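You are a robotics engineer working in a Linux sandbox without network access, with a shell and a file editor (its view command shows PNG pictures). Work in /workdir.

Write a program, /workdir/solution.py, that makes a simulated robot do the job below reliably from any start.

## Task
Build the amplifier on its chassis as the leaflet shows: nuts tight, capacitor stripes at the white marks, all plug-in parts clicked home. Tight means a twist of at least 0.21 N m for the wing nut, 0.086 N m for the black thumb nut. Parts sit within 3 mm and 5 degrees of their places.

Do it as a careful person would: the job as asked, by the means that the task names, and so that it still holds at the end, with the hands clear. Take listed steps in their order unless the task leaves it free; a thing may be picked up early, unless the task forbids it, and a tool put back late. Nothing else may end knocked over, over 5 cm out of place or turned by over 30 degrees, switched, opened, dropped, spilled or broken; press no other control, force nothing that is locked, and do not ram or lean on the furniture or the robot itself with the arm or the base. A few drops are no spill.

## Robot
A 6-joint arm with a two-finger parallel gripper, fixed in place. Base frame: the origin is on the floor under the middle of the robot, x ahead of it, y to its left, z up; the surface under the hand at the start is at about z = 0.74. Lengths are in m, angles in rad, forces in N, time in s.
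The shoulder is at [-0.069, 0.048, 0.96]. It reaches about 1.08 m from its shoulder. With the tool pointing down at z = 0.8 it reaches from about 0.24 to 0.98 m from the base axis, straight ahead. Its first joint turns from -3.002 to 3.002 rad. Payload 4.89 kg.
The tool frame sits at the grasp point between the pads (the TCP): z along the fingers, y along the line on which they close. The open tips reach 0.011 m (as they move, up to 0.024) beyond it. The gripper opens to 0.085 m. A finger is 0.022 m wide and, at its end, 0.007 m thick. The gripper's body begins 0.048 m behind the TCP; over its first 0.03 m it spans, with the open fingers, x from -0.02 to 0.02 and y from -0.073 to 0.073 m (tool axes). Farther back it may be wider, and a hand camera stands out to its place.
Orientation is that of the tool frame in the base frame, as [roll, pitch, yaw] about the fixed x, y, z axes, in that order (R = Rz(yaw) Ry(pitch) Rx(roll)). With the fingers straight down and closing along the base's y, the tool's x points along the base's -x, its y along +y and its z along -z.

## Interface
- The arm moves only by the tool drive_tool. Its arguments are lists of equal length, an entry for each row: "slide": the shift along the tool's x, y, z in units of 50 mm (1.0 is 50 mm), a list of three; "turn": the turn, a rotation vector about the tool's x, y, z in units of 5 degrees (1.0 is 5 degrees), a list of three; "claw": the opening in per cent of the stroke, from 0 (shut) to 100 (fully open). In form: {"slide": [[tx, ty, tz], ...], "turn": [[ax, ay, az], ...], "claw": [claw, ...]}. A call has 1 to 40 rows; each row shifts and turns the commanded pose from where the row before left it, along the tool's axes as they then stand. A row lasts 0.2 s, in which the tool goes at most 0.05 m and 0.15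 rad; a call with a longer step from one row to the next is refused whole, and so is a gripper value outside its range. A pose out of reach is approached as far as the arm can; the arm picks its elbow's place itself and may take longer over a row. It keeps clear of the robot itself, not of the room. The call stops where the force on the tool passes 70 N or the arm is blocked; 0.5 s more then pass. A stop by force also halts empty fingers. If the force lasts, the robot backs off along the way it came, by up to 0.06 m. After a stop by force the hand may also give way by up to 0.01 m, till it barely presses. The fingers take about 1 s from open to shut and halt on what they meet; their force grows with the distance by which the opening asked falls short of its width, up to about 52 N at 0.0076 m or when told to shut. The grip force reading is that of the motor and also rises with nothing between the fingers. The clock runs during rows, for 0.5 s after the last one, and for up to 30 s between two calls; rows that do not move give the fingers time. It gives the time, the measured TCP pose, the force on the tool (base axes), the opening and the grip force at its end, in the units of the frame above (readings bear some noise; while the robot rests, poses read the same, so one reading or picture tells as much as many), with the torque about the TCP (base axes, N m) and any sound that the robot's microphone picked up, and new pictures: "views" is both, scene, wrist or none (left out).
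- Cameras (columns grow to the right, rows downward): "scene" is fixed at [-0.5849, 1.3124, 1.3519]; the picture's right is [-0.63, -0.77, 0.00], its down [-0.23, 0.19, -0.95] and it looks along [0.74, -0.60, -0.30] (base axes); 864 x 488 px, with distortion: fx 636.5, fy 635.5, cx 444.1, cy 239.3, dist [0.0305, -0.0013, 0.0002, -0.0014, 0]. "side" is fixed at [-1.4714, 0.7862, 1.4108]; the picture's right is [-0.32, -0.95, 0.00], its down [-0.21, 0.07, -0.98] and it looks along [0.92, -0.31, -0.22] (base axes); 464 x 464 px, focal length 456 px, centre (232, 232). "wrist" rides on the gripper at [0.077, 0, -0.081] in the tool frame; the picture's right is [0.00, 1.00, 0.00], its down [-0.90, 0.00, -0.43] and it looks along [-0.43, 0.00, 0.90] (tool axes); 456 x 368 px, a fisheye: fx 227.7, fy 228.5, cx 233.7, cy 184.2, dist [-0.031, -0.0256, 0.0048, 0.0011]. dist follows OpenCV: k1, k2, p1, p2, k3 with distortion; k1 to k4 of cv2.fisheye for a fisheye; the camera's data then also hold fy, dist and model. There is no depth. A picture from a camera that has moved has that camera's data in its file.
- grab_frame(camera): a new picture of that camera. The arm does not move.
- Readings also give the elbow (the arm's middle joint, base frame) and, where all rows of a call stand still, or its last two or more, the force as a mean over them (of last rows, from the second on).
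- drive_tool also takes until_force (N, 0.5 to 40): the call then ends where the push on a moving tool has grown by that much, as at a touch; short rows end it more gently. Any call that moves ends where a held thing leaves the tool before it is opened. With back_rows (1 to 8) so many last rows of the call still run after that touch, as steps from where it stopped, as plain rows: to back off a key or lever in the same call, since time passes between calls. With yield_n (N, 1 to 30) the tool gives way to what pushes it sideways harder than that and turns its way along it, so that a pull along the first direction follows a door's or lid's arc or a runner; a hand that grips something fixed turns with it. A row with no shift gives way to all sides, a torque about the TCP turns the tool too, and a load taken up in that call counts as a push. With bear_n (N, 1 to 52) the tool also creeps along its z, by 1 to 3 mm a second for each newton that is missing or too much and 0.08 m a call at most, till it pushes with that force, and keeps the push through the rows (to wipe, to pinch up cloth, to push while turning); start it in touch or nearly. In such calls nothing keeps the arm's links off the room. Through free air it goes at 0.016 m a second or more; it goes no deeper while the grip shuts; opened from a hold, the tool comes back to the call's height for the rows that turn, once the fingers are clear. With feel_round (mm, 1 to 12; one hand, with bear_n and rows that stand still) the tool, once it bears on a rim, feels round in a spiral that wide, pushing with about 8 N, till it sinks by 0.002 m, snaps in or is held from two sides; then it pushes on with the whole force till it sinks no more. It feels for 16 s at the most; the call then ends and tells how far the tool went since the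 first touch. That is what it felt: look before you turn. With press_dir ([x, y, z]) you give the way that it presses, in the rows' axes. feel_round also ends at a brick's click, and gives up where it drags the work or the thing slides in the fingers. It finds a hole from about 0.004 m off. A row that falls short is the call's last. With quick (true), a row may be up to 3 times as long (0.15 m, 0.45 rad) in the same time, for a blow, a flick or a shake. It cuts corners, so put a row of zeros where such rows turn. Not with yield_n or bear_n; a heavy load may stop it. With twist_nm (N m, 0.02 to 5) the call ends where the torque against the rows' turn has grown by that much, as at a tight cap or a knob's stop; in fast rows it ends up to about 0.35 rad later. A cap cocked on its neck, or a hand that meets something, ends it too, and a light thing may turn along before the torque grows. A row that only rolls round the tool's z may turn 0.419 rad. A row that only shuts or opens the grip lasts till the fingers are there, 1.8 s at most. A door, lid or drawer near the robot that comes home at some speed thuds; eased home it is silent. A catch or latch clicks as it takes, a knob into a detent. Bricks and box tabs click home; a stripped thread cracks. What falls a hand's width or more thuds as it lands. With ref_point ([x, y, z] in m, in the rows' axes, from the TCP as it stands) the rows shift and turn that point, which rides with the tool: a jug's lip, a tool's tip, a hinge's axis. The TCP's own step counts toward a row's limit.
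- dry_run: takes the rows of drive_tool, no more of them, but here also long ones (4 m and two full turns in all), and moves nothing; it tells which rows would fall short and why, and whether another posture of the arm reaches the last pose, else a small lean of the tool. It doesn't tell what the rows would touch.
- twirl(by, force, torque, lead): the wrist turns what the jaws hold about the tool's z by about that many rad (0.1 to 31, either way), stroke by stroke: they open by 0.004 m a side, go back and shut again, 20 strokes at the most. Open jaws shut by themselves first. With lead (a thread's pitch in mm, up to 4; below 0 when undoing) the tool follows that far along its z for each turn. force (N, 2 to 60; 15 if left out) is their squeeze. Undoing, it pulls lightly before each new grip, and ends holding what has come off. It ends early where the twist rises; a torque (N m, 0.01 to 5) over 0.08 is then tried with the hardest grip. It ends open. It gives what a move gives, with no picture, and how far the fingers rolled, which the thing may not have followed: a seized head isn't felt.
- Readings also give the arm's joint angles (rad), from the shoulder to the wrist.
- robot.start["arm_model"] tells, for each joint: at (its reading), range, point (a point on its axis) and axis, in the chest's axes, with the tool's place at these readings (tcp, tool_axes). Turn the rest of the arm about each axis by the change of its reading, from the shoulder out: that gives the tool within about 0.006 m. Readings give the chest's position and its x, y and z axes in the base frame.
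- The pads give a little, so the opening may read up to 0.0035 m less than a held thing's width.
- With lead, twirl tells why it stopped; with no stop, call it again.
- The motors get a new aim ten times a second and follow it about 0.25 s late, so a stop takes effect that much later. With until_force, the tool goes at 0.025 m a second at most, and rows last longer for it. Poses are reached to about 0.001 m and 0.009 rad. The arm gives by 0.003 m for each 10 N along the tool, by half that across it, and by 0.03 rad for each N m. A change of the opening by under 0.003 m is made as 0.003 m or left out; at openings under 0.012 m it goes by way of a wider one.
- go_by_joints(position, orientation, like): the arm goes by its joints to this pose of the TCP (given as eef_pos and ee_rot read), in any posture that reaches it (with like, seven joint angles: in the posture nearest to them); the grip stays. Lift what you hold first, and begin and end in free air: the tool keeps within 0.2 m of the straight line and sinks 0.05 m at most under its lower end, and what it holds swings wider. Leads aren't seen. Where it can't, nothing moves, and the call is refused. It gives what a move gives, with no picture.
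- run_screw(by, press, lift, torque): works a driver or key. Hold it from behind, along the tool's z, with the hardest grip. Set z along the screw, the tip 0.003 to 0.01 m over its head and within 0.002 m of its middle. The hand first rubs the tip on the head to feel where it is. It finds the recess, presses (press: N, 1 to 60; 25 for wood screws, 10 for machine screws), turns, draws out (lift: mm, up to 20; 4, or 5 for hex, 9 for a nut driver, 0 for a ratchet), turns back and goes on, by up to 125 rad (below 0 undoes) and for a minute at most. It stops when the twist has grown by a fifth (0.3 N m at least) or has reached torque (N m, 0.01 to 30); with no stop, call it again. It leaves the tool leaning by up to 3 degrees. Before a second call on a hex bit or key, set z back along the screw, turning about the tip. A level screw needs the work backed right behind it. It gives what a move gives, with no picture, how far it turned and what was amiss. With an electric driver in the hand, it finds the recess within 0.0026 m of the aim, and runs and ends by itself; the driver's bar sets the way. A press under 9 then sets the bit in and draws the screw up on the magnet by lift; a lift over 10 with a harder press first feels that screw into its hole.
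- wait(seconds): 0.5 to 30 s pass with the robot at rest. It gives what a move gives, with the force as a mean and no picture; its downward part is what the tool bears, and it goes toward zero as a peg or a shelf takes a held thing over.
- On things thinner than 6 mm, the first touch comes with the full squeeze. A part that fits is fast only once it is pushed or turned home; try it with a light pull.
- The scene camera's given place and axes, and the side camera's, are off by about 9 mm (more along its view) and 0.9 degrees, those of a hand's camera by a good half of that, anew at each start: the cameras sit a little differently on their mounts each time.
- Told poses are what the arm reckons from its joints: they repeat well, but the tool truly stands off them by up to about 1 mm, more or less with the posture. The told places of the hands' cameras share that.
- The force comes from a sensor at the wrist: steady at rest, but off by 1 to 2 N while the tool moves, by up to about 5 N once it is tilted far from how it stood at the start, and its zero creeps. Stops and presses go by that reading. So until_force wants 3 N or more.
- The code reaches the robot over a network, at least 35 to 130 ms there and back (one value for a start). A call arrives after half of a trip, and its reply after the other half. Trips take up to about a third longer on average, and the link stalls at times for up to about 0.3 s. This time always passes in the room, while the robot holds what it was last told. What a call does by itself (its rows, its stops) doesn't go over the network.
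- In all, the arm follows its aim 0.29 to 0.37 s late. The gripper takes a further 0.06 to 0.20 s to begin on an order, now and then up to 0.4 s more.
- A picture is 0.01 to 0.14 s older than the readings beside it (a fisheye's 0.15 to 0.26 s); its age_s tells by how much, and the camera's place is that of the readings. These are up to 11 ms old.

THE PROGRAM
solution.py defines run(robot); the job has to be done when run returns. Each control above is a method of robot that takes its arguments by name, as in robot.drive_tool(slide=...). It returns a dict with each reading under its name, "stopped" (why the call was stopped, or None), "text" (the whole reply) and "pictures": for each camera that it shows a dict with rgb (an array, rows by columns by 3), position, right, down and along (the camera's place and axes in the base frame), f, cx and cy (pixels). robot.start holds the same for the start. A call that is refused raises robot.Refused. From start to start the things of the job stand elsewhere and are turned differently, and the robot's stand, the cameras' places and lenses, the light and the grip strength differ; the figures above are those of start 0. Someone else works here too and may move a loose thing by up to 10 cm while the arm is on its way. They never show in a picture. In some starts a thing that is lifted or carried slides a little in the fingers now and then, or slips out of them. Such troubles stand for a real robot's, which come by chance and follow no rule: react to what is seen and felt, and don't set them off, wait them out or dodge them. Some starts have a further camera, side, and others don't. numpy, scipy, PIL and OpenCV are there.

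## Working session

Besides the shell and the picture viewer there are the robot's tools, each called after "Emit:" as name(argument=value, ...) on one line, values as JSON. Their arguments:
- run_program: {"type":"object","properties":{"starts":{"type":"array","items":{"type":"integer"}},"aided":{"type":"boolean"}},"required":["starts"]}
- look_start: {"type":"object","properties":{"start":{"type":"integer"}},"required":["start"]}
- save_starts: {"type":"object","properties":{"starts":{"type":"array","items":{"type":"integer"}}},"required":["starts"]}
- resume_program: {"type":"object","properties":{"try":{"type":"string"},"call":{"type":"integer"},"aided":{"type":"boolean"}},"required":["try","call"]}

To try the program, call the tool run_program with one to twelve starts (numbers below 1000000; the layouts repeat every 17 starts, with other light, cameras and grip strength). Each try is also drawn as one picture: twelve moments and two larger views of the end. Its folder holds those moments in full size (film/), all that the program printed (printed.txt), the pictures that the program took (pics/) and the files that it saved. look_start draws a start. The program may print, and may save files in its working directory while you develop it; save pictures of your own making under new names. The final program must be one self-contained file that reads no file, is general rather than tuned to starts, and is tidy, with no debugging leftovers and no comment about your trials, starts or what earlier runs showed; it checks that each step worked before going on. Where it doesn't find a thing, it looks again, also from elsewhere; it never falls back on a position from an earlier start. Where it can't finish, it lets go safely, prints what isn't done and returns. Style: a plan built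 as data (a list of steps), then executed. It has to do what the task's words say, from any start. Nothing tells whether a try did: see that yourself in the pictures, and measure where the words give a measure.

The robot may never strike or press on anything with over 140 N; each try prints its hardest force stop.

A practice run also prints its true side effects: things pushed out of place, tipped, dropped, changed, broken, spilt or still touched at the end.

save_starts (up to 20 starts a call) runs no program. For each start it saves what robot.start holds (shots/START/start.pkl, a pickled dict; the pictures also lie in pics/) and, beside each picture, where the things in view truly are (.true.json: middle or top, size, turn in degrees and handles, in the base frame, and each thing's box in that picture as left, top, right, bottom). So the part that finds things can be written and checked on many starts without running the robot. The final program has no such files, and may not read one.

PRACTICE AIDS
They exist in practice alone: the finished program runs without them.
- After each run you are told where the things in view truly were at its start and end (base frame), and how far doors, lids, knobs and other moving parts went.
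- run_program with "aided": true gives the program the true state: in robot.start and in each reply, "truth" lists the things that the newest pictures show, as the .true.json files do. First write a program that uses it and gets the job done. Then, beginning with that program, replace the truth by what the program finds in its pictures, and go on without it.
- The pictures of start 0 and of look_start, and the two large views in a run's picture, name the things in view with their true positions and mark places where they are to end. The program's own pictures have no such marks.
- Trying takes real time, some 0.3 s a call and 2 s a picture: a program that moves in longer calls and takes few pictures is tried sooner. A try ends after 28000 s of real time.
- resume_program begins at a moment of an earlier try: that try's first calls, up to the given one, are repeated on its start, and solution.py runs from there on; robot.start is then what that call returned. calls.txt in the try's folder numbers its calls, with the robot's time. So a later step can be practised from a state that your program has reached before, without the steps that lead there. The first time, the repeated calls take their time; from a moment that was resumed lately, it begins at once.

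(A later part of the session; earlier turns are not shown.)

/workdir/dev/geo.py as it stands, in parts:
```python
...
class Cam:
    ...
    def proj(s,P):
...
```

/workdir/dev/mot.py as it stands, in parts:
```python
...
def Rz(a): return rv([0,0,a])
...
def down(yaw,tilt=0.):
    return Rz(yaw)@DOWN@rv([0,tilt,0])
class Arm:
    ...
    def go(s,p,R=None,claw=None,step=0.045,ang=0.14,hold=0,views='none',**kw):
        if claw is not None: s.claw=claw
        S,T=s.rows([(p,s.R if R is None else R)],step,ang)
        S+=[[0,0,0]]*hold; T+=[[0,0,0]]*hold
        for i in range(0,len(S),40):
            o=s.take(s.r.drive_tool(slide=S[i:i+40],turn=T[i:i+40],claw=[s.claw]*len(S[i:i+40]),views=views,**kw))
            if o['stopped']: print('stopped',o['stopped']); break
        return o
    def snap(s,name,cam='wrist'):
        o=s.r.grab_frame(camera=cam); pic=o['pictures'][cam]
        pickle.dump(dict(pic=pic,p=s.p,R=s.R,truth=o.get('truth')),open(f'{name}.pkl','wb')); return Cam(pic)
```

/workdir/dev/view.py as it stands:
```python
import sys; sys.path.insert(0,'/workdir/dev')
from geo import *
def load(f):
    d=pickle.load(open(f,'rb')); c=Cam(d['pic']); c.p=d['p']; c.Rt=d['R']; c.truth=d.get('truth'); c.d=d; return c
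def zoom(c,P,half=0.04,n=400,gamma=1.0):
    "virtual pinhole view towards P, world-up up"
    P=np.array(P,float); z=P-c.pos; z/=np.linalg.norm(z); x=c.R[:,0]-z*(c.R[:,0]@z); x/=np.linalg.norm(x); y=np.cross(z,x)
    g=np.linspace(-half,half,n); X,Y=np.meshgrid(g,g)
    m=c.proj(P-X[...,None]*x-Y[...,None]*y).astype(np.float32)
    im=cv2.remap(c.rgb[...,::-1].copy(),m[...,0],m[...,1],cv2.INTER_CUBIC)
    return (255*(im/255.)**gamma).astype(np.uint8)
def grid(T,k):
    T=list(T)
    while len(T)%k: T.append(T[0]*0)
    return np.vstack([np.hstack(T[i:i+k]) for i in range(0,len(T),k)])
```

View /workdir/pics/a.png

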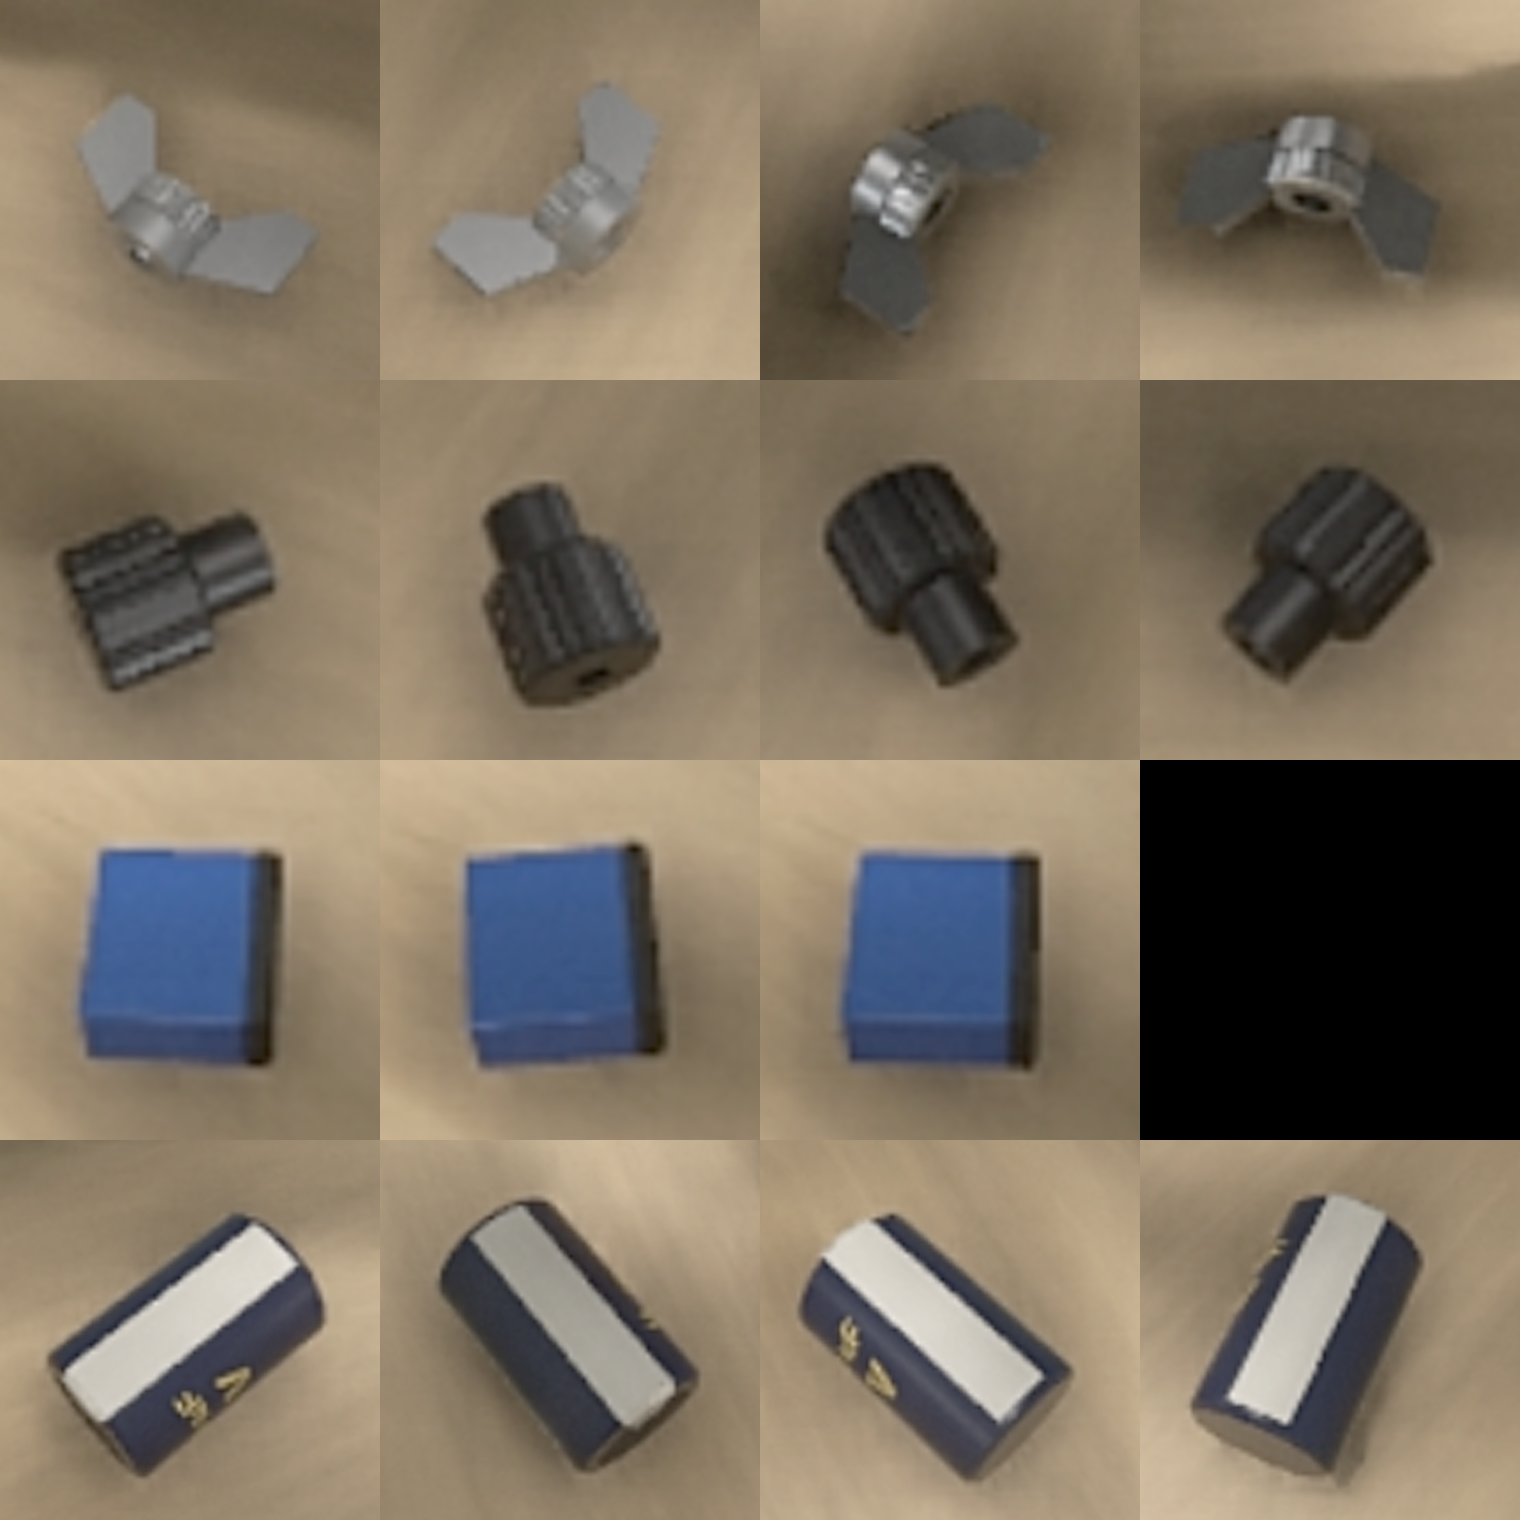

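View /workdir/pics/b.png

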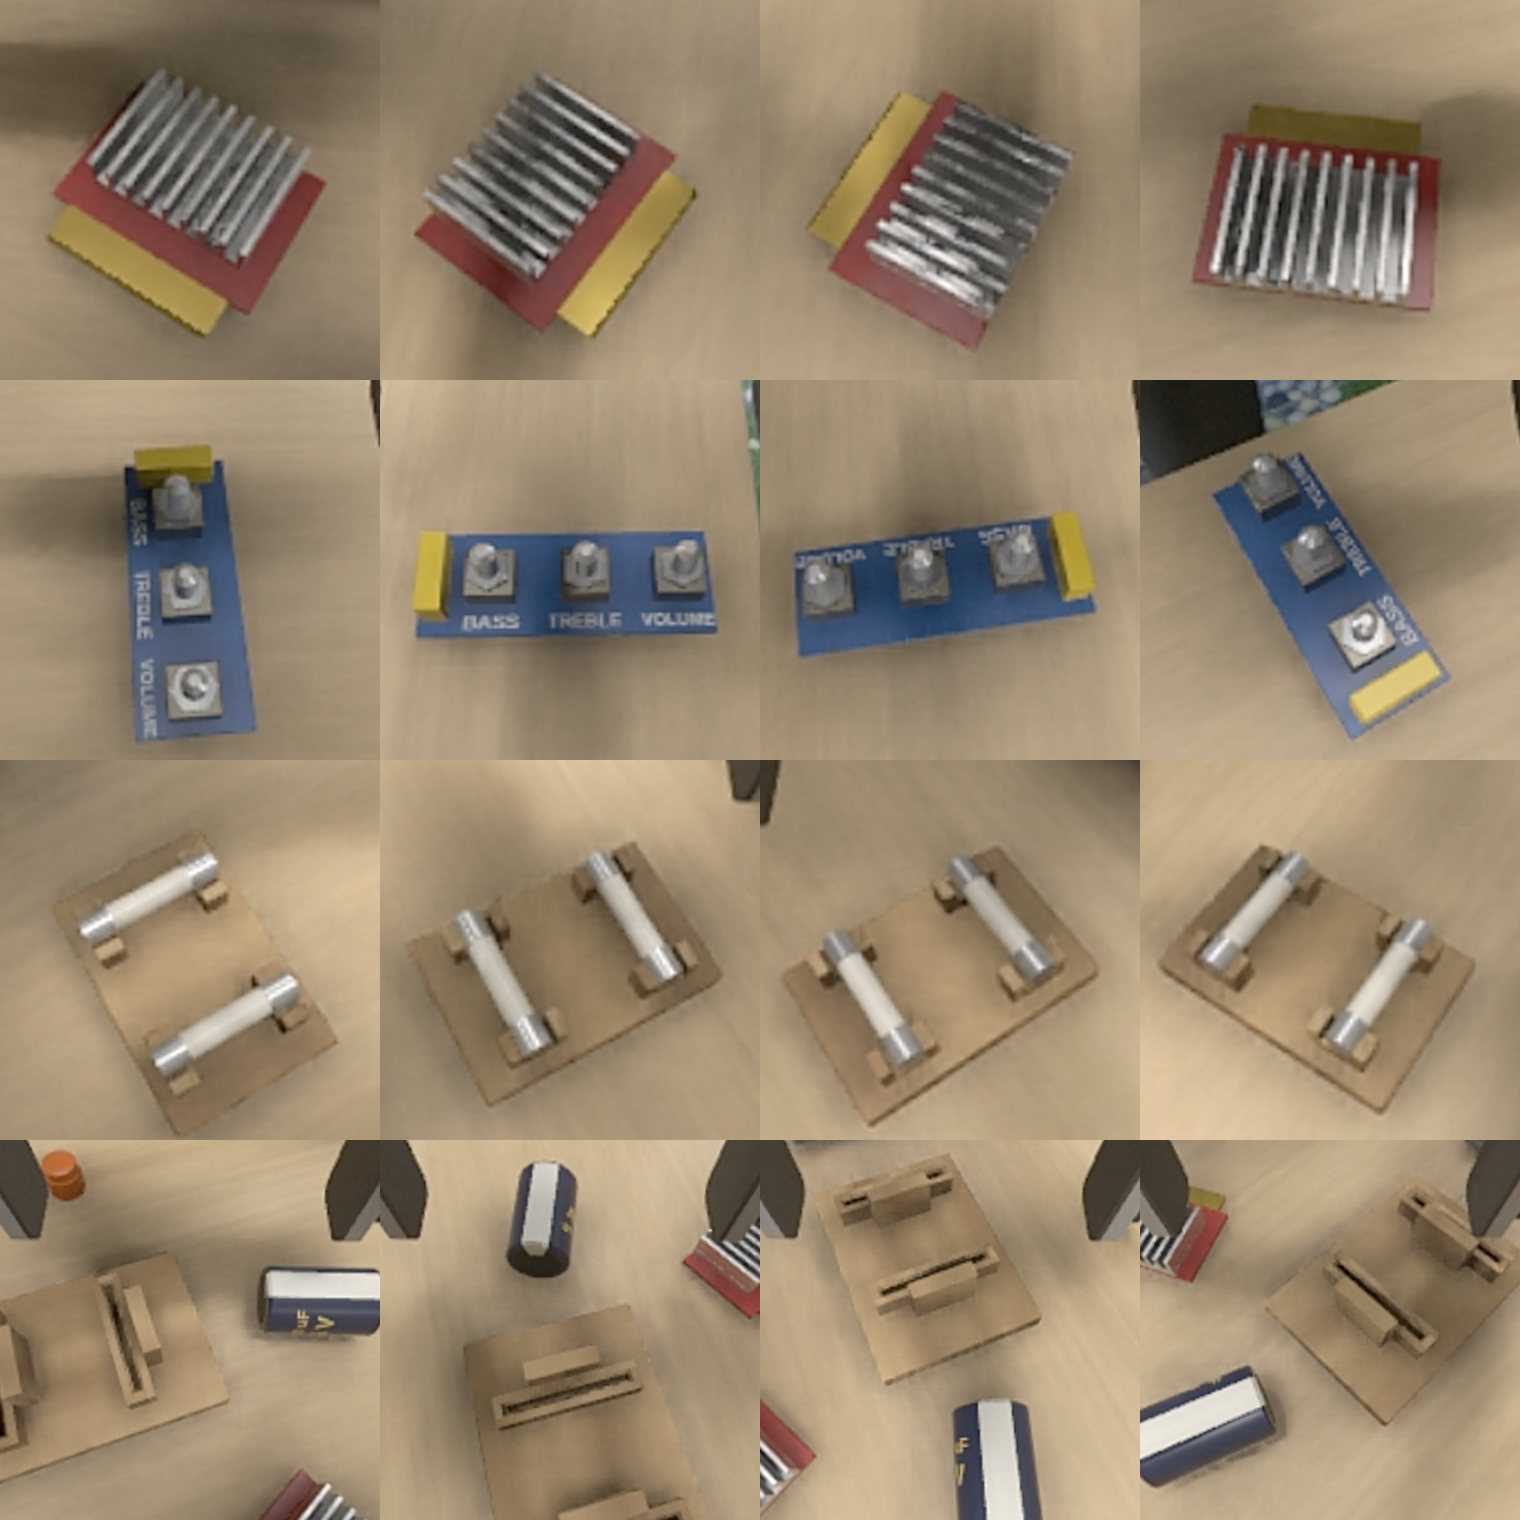

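View /workdir/pics/c.png

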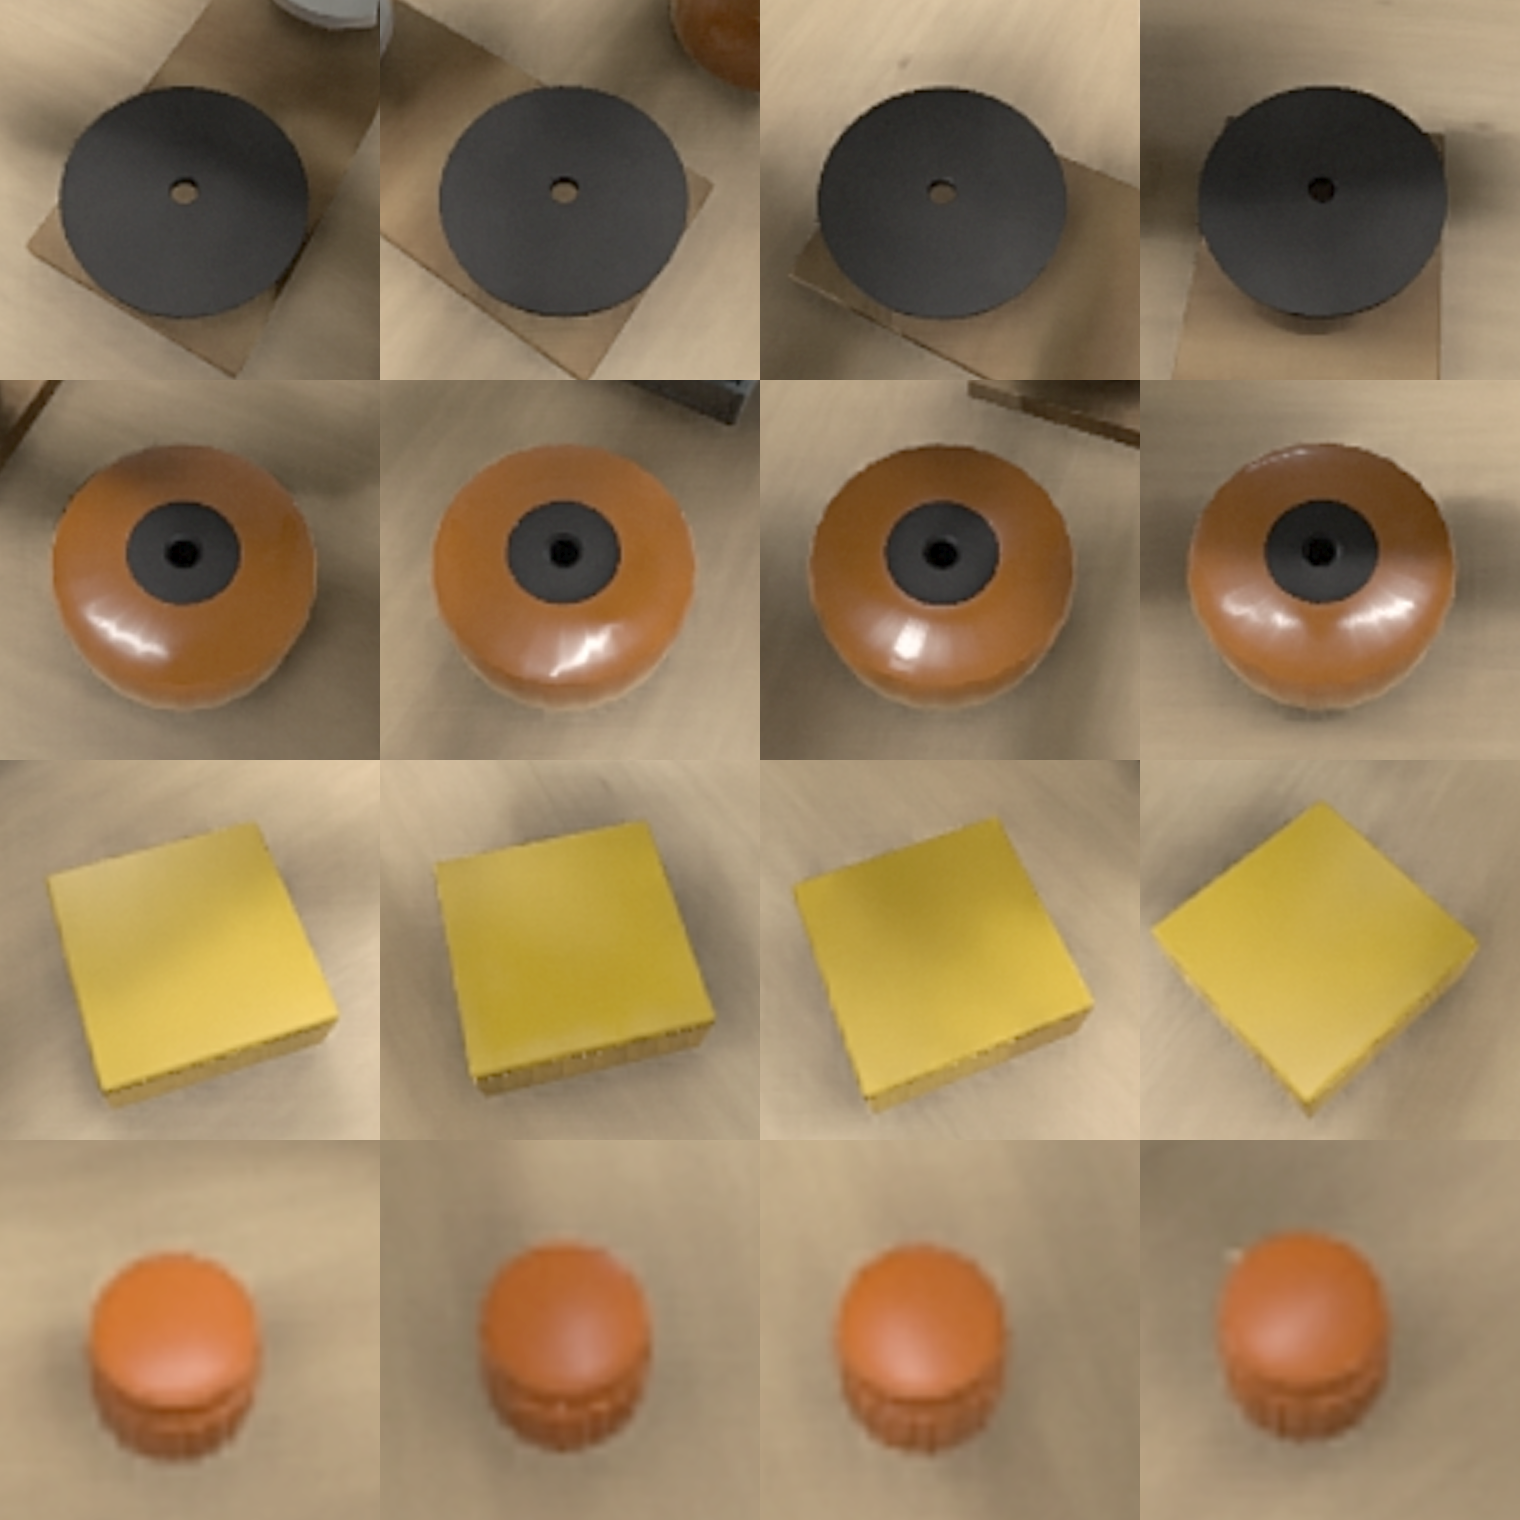

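```bash
cd /workdir; cat > solution.py <<'EOF'
import sys,os; sys.path.insert(0,'/workdir/dev')
from mot import *
C=np.array([0.077,0,-0.081])
def run(robot):
    a=Arm(robot)
    def view(name,t,yaw,tilt,h,back=0.025):
        R=down(yaw,-tilt); p=np.array(t)+[0,0,h]-down(yaw)@[back,0,0]
        a.go(p,R,hold=2,claw=100); a.snap(name); print(name,(a.p-p).round(4),a.o['joint angles'])
    c=np.array([0.51,0.47,0.745]); yaw=np.radians(-46); U=Rz(yaw)
    view('c_a',c,0.8,0,0.2)
    k=0
    for x in(-.12,-.04,.04,.12):
        for dy in (0,-1.5,1.5,2.9):
            view(f'c_{k}',c+U@[x,0,0],0.8+dy,0,0.07,0.04); k+=1
        view(f'c_h{k}',c+U@[x,0,0],0.8,0,0.15)
    for i,(x,y) in enumerate([(-.12,0),(0,0.02),(.12,0.02),(.12,-.04),(0,-.04)]):
        view(f'c_t{i}',c+U@[x,y,0],0.8,0.6,0.07,0.0)
    view('c_b',c,0.8,0,0.2)
    c=np.array([0.842,0.391,0.745]); U=Rz(np.radians(-62))
    view('b_a',c,0.45,0,0.12,0.0)
    k=0
    for x in(-.06,0,.06):
      for y in (-.035,.035):
        for dy in (0,-1.5,1.5):
            t=c+U@[x,y,0]
            view(f'b_{k}',t,0.45+dy,0,0.045,0.02 if y<0 else -0.0); k+=1
    for i,x in enumerate((-.06,0,.06)):
        view(f'b_t{i}',c+U@[x,0,0],0.45,0.7,0.05,0.0)
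    a.go(a.p+[-.1,0,.1],down(0.45))
    for cl in (100,80,60,40,20,0):
        a.go(a.p,claw=cl,hold=6); a.snap(f'f{cl}'); print(cl,a.gap,a.o['gripper_force'])
EOF
```

```text
(no output)
```

Emit:
run_program(starts=[0], aided=true)

```text
start 0: the program ran to its end; ended at 198 s after 111 calls; force stops 0; side effects: none; picture: runs/005_start0/film.png
truly, at the start (base frame, m): rubber pad middle [0.188, 0.711, 0.762], turned -45.0 degrees; ring transformer middle [0.245, 0.638, 0.755], turned -162.0 degrees; clamp disc middle [0.249, 0.772, 0.762], turned -45.0 degrees; green main board middle [0.842, 0.391, 0.753], turned -62.0 degrees; wing nut middle [0.322, 0.713, 0.746], turned 117.0 degrees; black thumb nut middle [0.174, 0.502, 0.748], turned 6.0 degrees; black thumb nut middle [0.165, 0.828, 0.748], turned 57.0 degrees; yellow fuse cover middle [0.662, 0.101, 0.749], turned 117.0 degrees; blue relay middle [0.267, 0.927, 0.746], turned -96.0 degrees; striped capacitor middle [0.643, 0.248, 0.752], turned 25.0 degrees; striped capacitor middle [0.765, 0.268, 0.752], turned -144.0 degrees; red amplifier card middle [0.336, 0.428, 0.747], turned 20.0 degrees; red amplifier card middle [0.557, 0.215, 0.747], turned -19.0 degrees; blue control board middle [0.298, 0.273, 0.755], turned -132.0 degrees; grey ribbed knob middle [0.838, 0.158, 0.748], turned 65.0 degrees; grey ribbed knob middle [0.508, 0.158, 0.748], turned -86.0 degrees
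truly, at the end (base frame, m): rubber pad middle [0.188, 0.711, 0.762], turned -45.0 degrees; ring transformer middle [0.245, 0.638, 0.755], turned -162.0 degrees; clamp disc middle [0.249, 0.772, 0.762], turned -45.0 degrees; green main board middle [0.842, 0.391, 0.753], turned -62.0 degrees; wing nut middle [0.322, 0.713, 0.746], turned 117.0 degrees; black thumb nut middle [0.174, 0.502, 0.748], turned 6.0 degrees; black thumb nut middle [0.165, 0.828, 0.748], turned 57.0 degrees; white ceramic fuse middle [0.72, 0.173, 0.753], turned -44.0 degrees; white ceramic fuse middle [0.742, 0.196, 0.753], turned -44.0 degrees; yellow fuse cover middle [0.662, 0.101, 0.749], turned 117.0 degrees; blue relay middle [0.267, 0.927, 0.746], turned -96.0 degrees; striped capacitor middle [0.643, 0.248, 0.752], turned 25.0 degrees; striped capacitor middle [0.765, 0.268, 0.752], turned -144.0 degrees; red amplifier card middle [0.336, 0.428, 0.747], turned 20.0 degrees; red amplifier card middle [0.557, 0.215, 0.747], turned -19.0 degrees; blue control board middle [0.298, 0.273, 0.755], turned -132.0 degrees
0.      0.0004] [0.48, 0.602, 0.0, 1.67, 2.274, 1.574, -1.819]
c_15 [0.0007 0.0086 0.0005] [0.422, 0.545, 0.0, 1.772, 2.318, 1.571, -3.056]
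c_h16 [ 0.0008 -0.      0.0003] [0.433, 0.553, 0.0, 1.504, 2.056, 1.573, -0.372]
c_t0 [-0.0004 -0.     -0.0005] [0.782, 0.627, 0.0, 2.028, 3.257, 1.56, -0.014]
c_t1 [0.0007 0.0004 0.0001] [0.553, 0.625, 0.0, 2.025, 3.234, 1.431, -0.204]
c_t2 [-0.0009 -0.0006  0.0001] [0.335, 0.623, 0.0, 2.009, 3.182, 1.314, -0.393]
c_t3 [-0.0004  0.0001 -0.0003] [0.281, 0.55, 0.0, 2.182, 3.267, 1.286, -0.44]
c_t4 [0.0005 0.0003 0.    ] [0.525, 0.552, 0.0, 2.201, 3.334, 1.417, -0.227]
c_b [-0.0001  0.0006 -0.    ] [0.609, 0.489, 0.0, 1.47, 1.96, 1.574, -0.19]
b_a [-0.0005  0.0001 -0.0007] [0.311, 1.084, 0.0, 0.623, 1.703, 1.569, -0.147]
b_0 [ 0.0007  0.0007 -0.0001] [0.375, 1.096, 0.0, 0.791, 1.887, 1.569, -0.072]
b_1 [-0.0004 -0.0001 -0.0004] [0.349, 1.031, 0.0, 0.922, 1.953, 1.569, 1.403]
b_2 [ 0.0006  0.0001 -0.0002] [0.398, 1.042, 0.0, 0.901, 1.946, 1.574, -1.548]
b_3 [-0.0001 -0.0004  0.0001] [0.384, 1.312, 0.0, 0.351, 1.658, 1.574, -0.07]
b_4 [-0.0004 -0.0002  0.0002] [0.382, 1.295, 0.0, 0.387, 1.686, 1.569, 1.433]
b_5 [-0.0001  0.0001 -0.0002] [0.384, 1.293, 0.0, 0.393, 1.693, 1.573, -1.566]
b_6 [-0.0002 -0.0007 -0.0002] [0.305, 1.091, 0.0, 0.799, 1.887, 1.573, -0.143]
b_7 [0.0001 0.0003 0.0002] [0.278, 1.037, 0.0, 0.909, 1.944, 1.567, 1.33]
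b_8 [ 0.0002 -0.0003 -0.0003] [0.326, 1.038, 0.0, 0.908, 1.944, 1.573, -1.625]
b_9 [-0.0001  0.0002  0.0007] [0.316, 1.302, 0.0, 0.37, 1.672, 1.571, -0.134]
b_10 [-0.0002  0.0002 -0.0014] [0.316, 1.304, 0.0, 0.37, 1.672, 1.569, 1.365]
b_11 [-0.0005  0.0004  0.0016] [0.318, 1.292, 0.0, 0.394, 1.689, 1.573, -1.627]
b_12 [ 0.0007 -0.0008 -0.0005] [0.236, 1.103, 0.0, 0.778, 1.883, 1.571, -0.215]
b_13 [-0.0003  0.0009 -0.0005] [0.209, 1.051, 0.0, 0.883, 1.936, 1.573, 1.26]
b_14 [-0.0001 -0.0003 -0.0004] [0.255, 1.045, 0.0, 0.895, 1.939, 1.567, -1.696]
b_15 [ 0.0001 -0.0006  0.0002] [0.25, 1.326, 0.0, 0.323, 1.648, 1.569, -0.199]
b_16 [ 0.     -0.0005  0.0002] [0.251, 1.325, 0.0, 0.326, 1.649, 1.569, 1.3]
b_17 [ 0.     -0.0001 -0.0003] [0.251, 1.323, 0.0, 0.333, 1.656, 1.573, -1.693]
b_t0 [-0.0001 -0.0009  0.0001] [0.361, 0.986, 0.0, 1.377, 3.061, 1.513, -0.07]
b_t1 [ 0.0003  0.0001 -0.0004] [0.279, 0.984, 0.0, 1.381, 3.056, 1.459, -0.134]
b_t2 [-0.0007  0.0004  0.0006] [0.197, 0.986, 0.0, 1.37, 3.039, 1.407, -0.197]
100 0.0851 0.1
80 0.0683 0.0
60 0.0511 0.1
40 0.0343 0.2
20 0.0171 0.2
0 0.0 38.9
```

```bash
cd /workdir/dev; cat > v2.py <<'EOF'
from view import *
r='/workdir/runs/005_start0/'
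I=[load(r+n+'.pkl').rgb[...,::-1] for n in ['b_a','b_t0','b_t2','b_6','c_a','c_t0']]
cv2.imwrite('/workdir/pics/a.png',cv2.resize(grid(I,2),None,fx=1.8,fy=1.8,interpolation=cv2.INTER_CUBIC))
EOF
python3 v2.py; head -20 ../runs/005_start0/printed.txt
```

```text
c_a [ 0.0004 -0.      0.0004] [0.607, 0.489, 0.0, 1.47, 1.958, 1.571, -0.194]
c_0 [-0.0002  0.0003 -0.0005] [0.787, 0.702, 0.0, 1.491, 2.192, 1.571, -0.014]
c_1 [ 0.0005 -0.0003 -0.0003] [0.724, 0.62, 0.0, 1.642, 2.262, 1.571, 1.426]
c_2 [-0.0001 -0.0003 -0.0006] [0.845, 0.646, 0.0, 1.592, 2.238, 1.569, -1.454]
c_3 [-0.0003 -0.0001  0.0007] [0.801, 0.559, 0.0, 1.747, 2.304, 1.573, -2.899]
c_h4 [0.0001 0.0008 0.0005] [0.787, 0.574, 0.0, 1.473, 2.044, 1.571, -0.016]
c_4 [0.0004 0.0002 0.    ] [0.67, 0.677, 0.0, 1.532, 2.208, 1.571, -0.133]
c_5 [-0.0003 -0.0003  0.0003] [0.6, 0.602, 0.0, 1.672, 2.276, 1.567, 1.302]
c_6 [-0.0001  0.0003  0.0004] [0.724, 0.613, 0.0, 1.653, 2.269, 1.571, -1.574]
c_7 [-0.0001 -0.0001  0.    ] [0.668, 0.532, 0.0, 1.794, 2.325, 1.571, -3.039]
c_h8 [0.0004 0.0005 0.0002] [0.668, 0.548, 0.0, 1.517, 2.061, 1.573, -0.131]
c_8 [ 0.0003 -0.0003 -0.0001] [0.553, 0.672, 0.0, 1.545, 2.213, 1.573, -0.244]
c_9 [-0.0003  0.     -0.0001] [0.48, 0.604, 0.0, 1.669, 2.281, 1.573, 1.18]
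c_10 [ 0.0001 -0.0003 -0.0003] [0.597, 0.599, 0.0, 1.677, 2.276, 1.566, -1.7]
c_11 [-0.0003  0.0042 -0.0001] [0.548, 0.532, 0.0, 1.796, 2.323, 1.581, -3.061]
c_h12 [-0.      0.0001 -0.0003] [0.546, 0.538, 0.0, 1.532, 2.07, 1.567, -0.25]
c_12 [-0.0002 -0.0007  0.0001] [0.438, 0.679, 0.0, 1.531, 2.215, 1.569, -0.358]
c_13 [ 0.001   0.0003 -0.0001] [0.363, 0.63, 0.0, 1.621, 2.251, 1.571, 1.059]
c_14 [-0.     -0.      0.0004] [0.48, 0.602, 0.0, 1.67, 2.274, 1.574, -1.819]
c_15 [0.0007 0.0086 0.0005] [0.422, 0.545, 0.0, 1.772, 2.318, 1.571, -3.056]
```

View /workdir/pics/a.png

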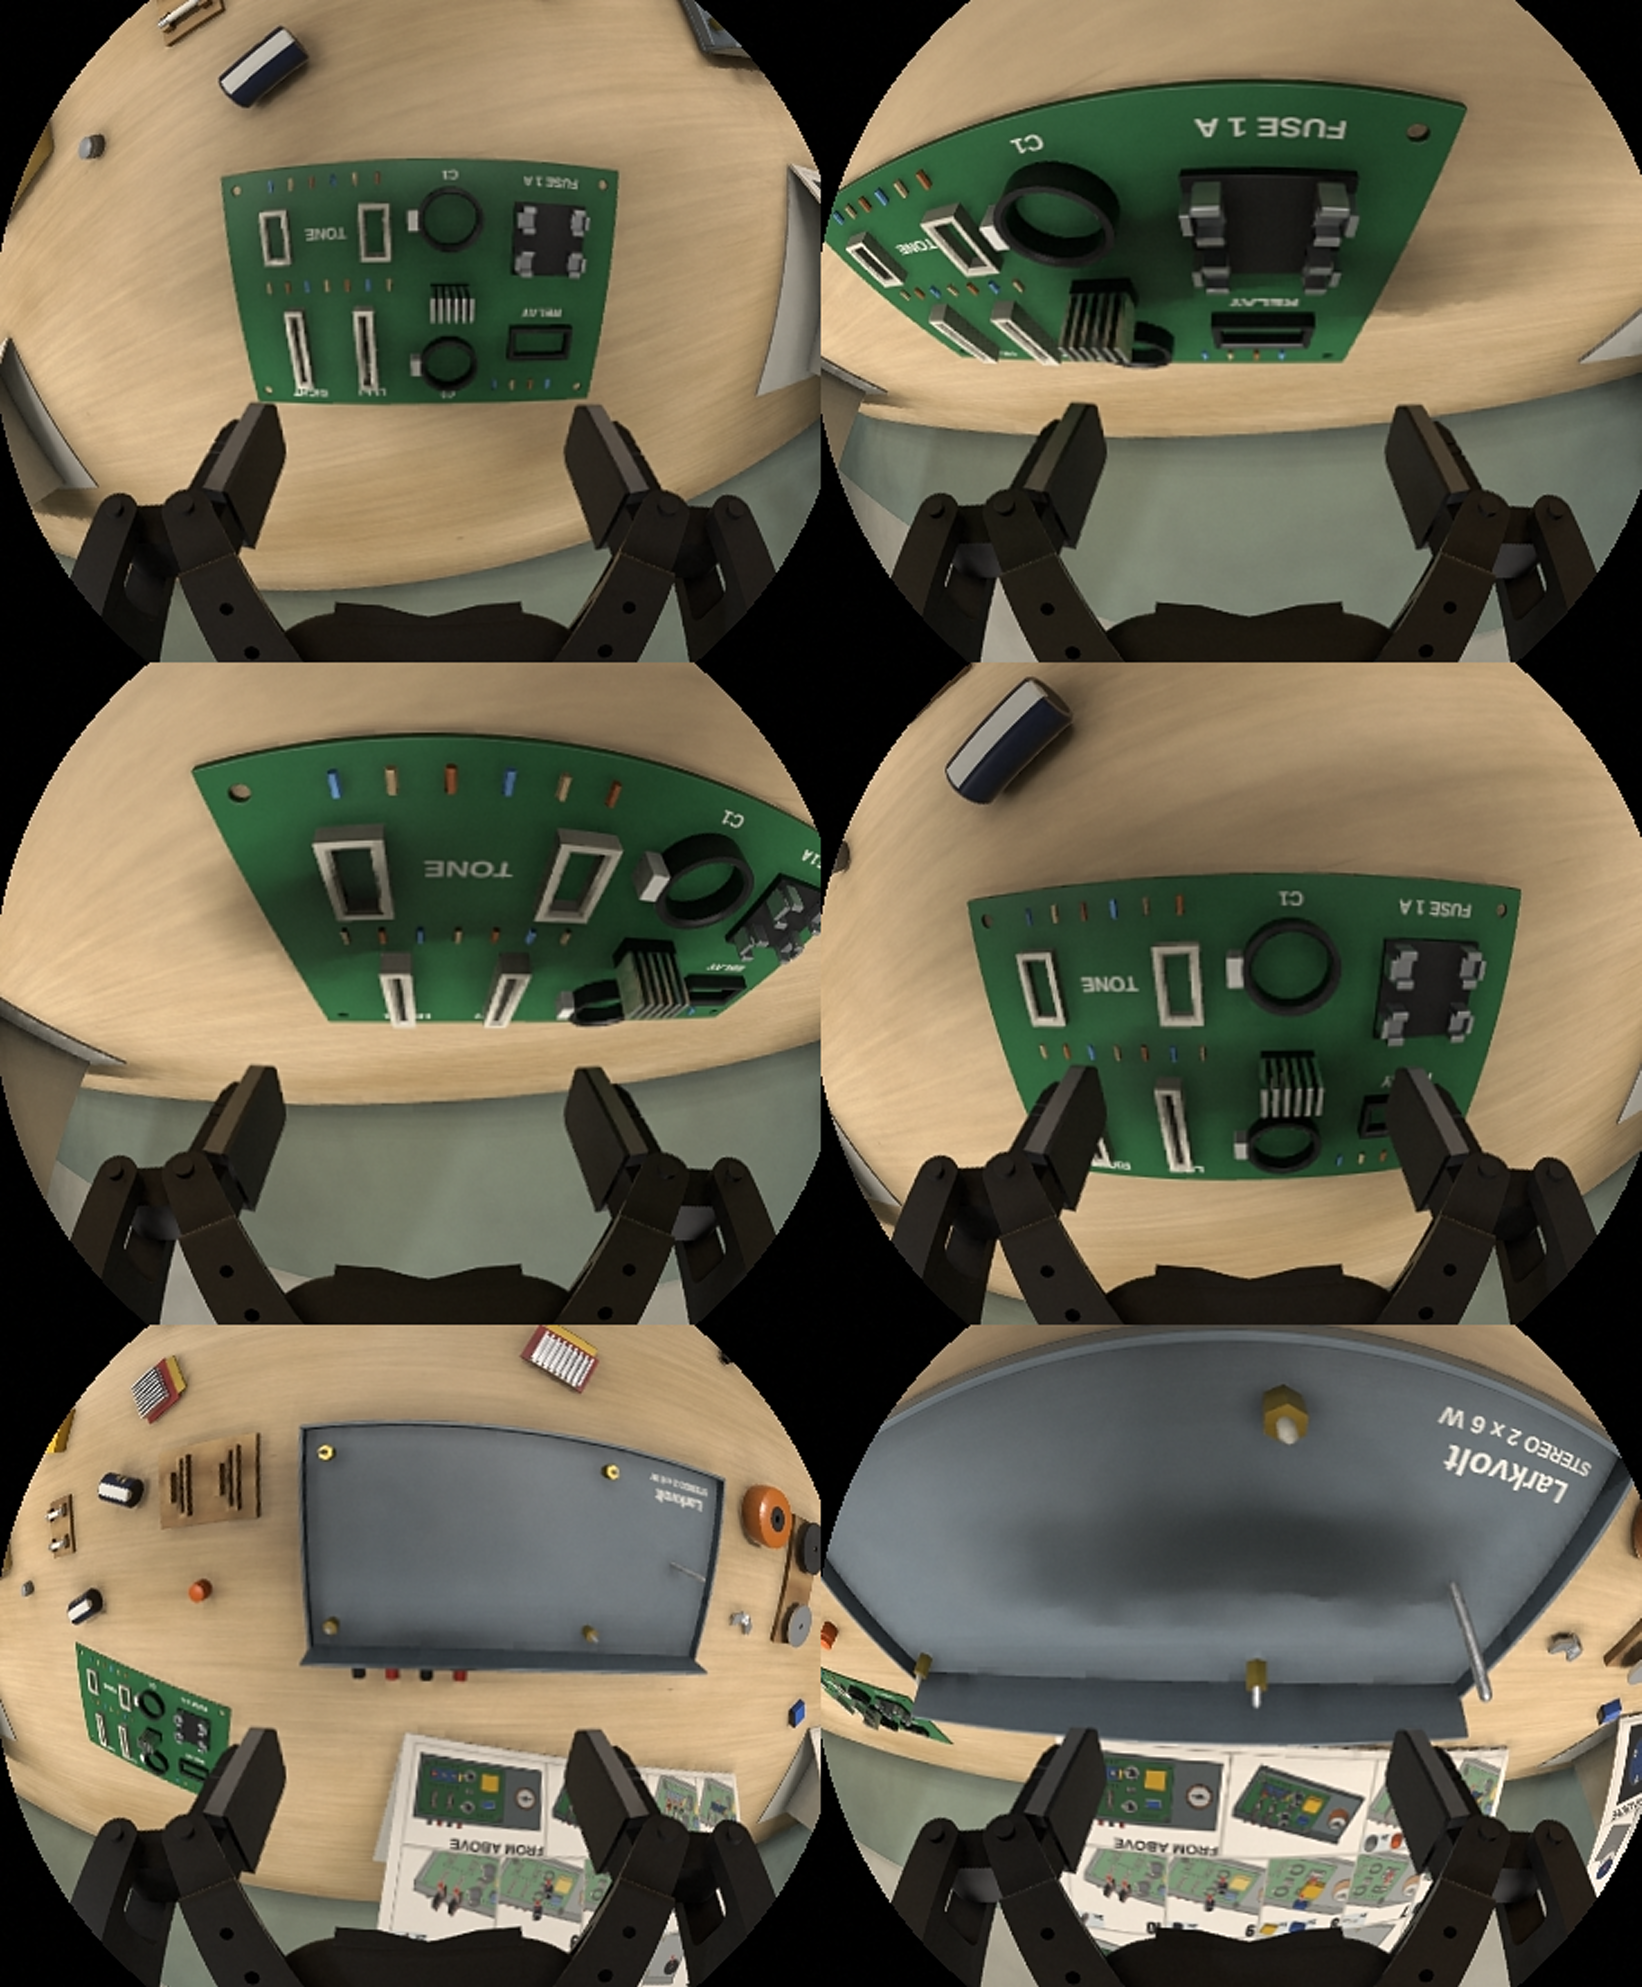

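```bash
cd /workdir/dev; cat > ba.py <<'EOF'
from view import *
import glob
from scipy.optimize import least_squares
r='/workdir/runs/005_start0/'
def ortho(c,o,yaw,hx,hy,res,z,interp=cv2.INTER_CUBIC):
    X,Y=np.meshgrid(np.arange(-hx,hx,res),-np.arange(-hy,hy,res)); co,si=np.cos(yaw),np.sin(yaw)
    P=np.stack([o[0]+co*X-si*Y,o[1]+si*X+co*Y,X*0+z],-1); m=c.proj(P).astype(np.float32)
    return cv2.remap(c.rgb[...,::-1].copy(),m[...,0],m[...,1],interp),m,P
def adj(c,x):
    if not hasattr(c,'pos0'): c.pos0=c.pos.copy(); c.R0=c.R.copy()
    c.pos=c.pos0+c.R0@x[:3]; c.R=c.R0@Rot.from_rotvec(x[3:6]).as_matrix(); return c
if __name__=='__main__':
    cs=[load(f) for f in sorted(glob.glob(r+'b_*.pkl'))]
    for c in cs[:3]: print(c.Rt.T@(c.pos-c.p),(c.Rt.T@c.R).round(4).tolist())
    o=[.842,.391]; yaw=np.radians(-62); res=.0004
    x=np.zeros(6)
    # flat features: text and holes
    for it in range(2):
        O=[ortho(adj(c,x),o,yaw,.13,.1,res,.742) for c in cs]
        ref=[i for i,f in enumerate(sorted(glob.glob(r+'b_*.pkl'))) if f.endswith('b_a.pkl')][0]
        cv2.imwrite('/workdir/pics/a.png',cv2.resize(O[ref][0],None,fx=2.5,fy=2.5,interpolation=cv2.INTER_CUBIC))
        break
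EOF
python3 ba.py; python3 -c "
import pickle
for s in range(17):
    p=pickle.load(open(f'/workdir/shots/{s}/start.pkl','rb'))['pictures']; w=p['wrist']; print(w['f'],w['fy'],w['cx'],w['cy'],w['dist'],p['scene']['f'],p['scene']['position'])"
```

```text
[ 0.07745569  0.00048669 -0.08144458] [[-0.0014, -0.9027, -0.4303], [1.0, -0.001, -0.001], [0.0005, -0.4303, 0.9027]]
[ 0.07723719 -0.00068452 -0.08124597] [[-0.0008, -0.9022, -0.4313], [1.0, -0.0002, -0.0015], [0.0013, -0.4313, 0.9022]]
[ 0.07746306 -0.00052594 -0.0814445 ] [[-0.0003, -0.9023, -0.4312], [1.0, 0.0004, -0.0015], [0.0015, -0.4312, 0.9023]]
227.7 228.5 233.7 184.2 [-0.031  -0.0256  0.0048  0.0011] 636.5 [-0.5849  1.3124  1.3519]
227.7 228.5 233.7 184.2 [-0.031  -0.0256  0.0048  0.0011] 656.4 [-1.2188  0.3796  1.9395]
227.7 228.5 233.7 184.2 [-0.031  -0.0256  0.0048  0.0011] 397.0 [-0.2763  0.7889  1.4561]
227.7 228.5 233.7 184.2 [-0.031  -0.0256  0.0048  0.0011] 418.1 [-0.2159  0.7714  1.4955]
227.7 228.5 233.7 184.2 [-0.031  -0.0256  0.0048  0.0011] 580.8 [-0.8219  0.8934  1.5381]
227.7 228.5 233.7 184.2 [-0.031  -0.0256  0.0048  0.0011] 463.8 [-0.5807  0.53    1.3243]
227.7 228.5 233.7 184.2 [-0.031  -0.0256  0.0048  0.0011] 656.4 [-0.7732  0.7541  1.3762]
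227.7 228.5 233.7 184.2 [-0.031  -0.0256  0.0048  0.0011] 505.8 [-0.7761  0.2989  1.4648]
227.7 228.5 233.7 184.2 [-0.031  -0.0256  0.0048  0.0011] 467.4 [-0.7118  0.2688  1.5441]
227.7 228.5 233.7 184.2 [-0.031  -0.0256  0.0048  0.0011] 509.0 [-0.6947  0.8414  1.6922]
227.7 228.5 233.7 184.2 [-0.031  -0.0256  0.0048  0.0011] 656.4 [-1.0199  0.8237  1.3896]
227.7 228.5 233.7 184.2 [-0.031  -0.0256  0.0048  0.0011] 449.9 [-0.4664 -0.3094  2.3292]
227.7 228.5 233.7 184.2 [-0.031  -0.0256  0.0048  0.0011] 628.2 [-0.7696  0.9574  1.3888]
227.7 228.5 233.7 184.2 [-0.031  -0.0256  0.0048  0.0011] 464.4 [-0.3891  0.7775  1.3248]
227.7 228.5 233.7 184.2 [-0.031  -0.0256  0.0048  0.0011] 490.4 [-0.693   0.9558  1.6889]
227.7 228.5 233.7 184.2 [-0.031  -0.0256  0.0048  0.0011] 575.2 [-0.8646  0.8044  1.5771]
227.7 228.5 233.7 184.2 [-0.031  -0.0256  0.0048  0.0011] 432.9 [0.4858 1.0665 1.8603]
```

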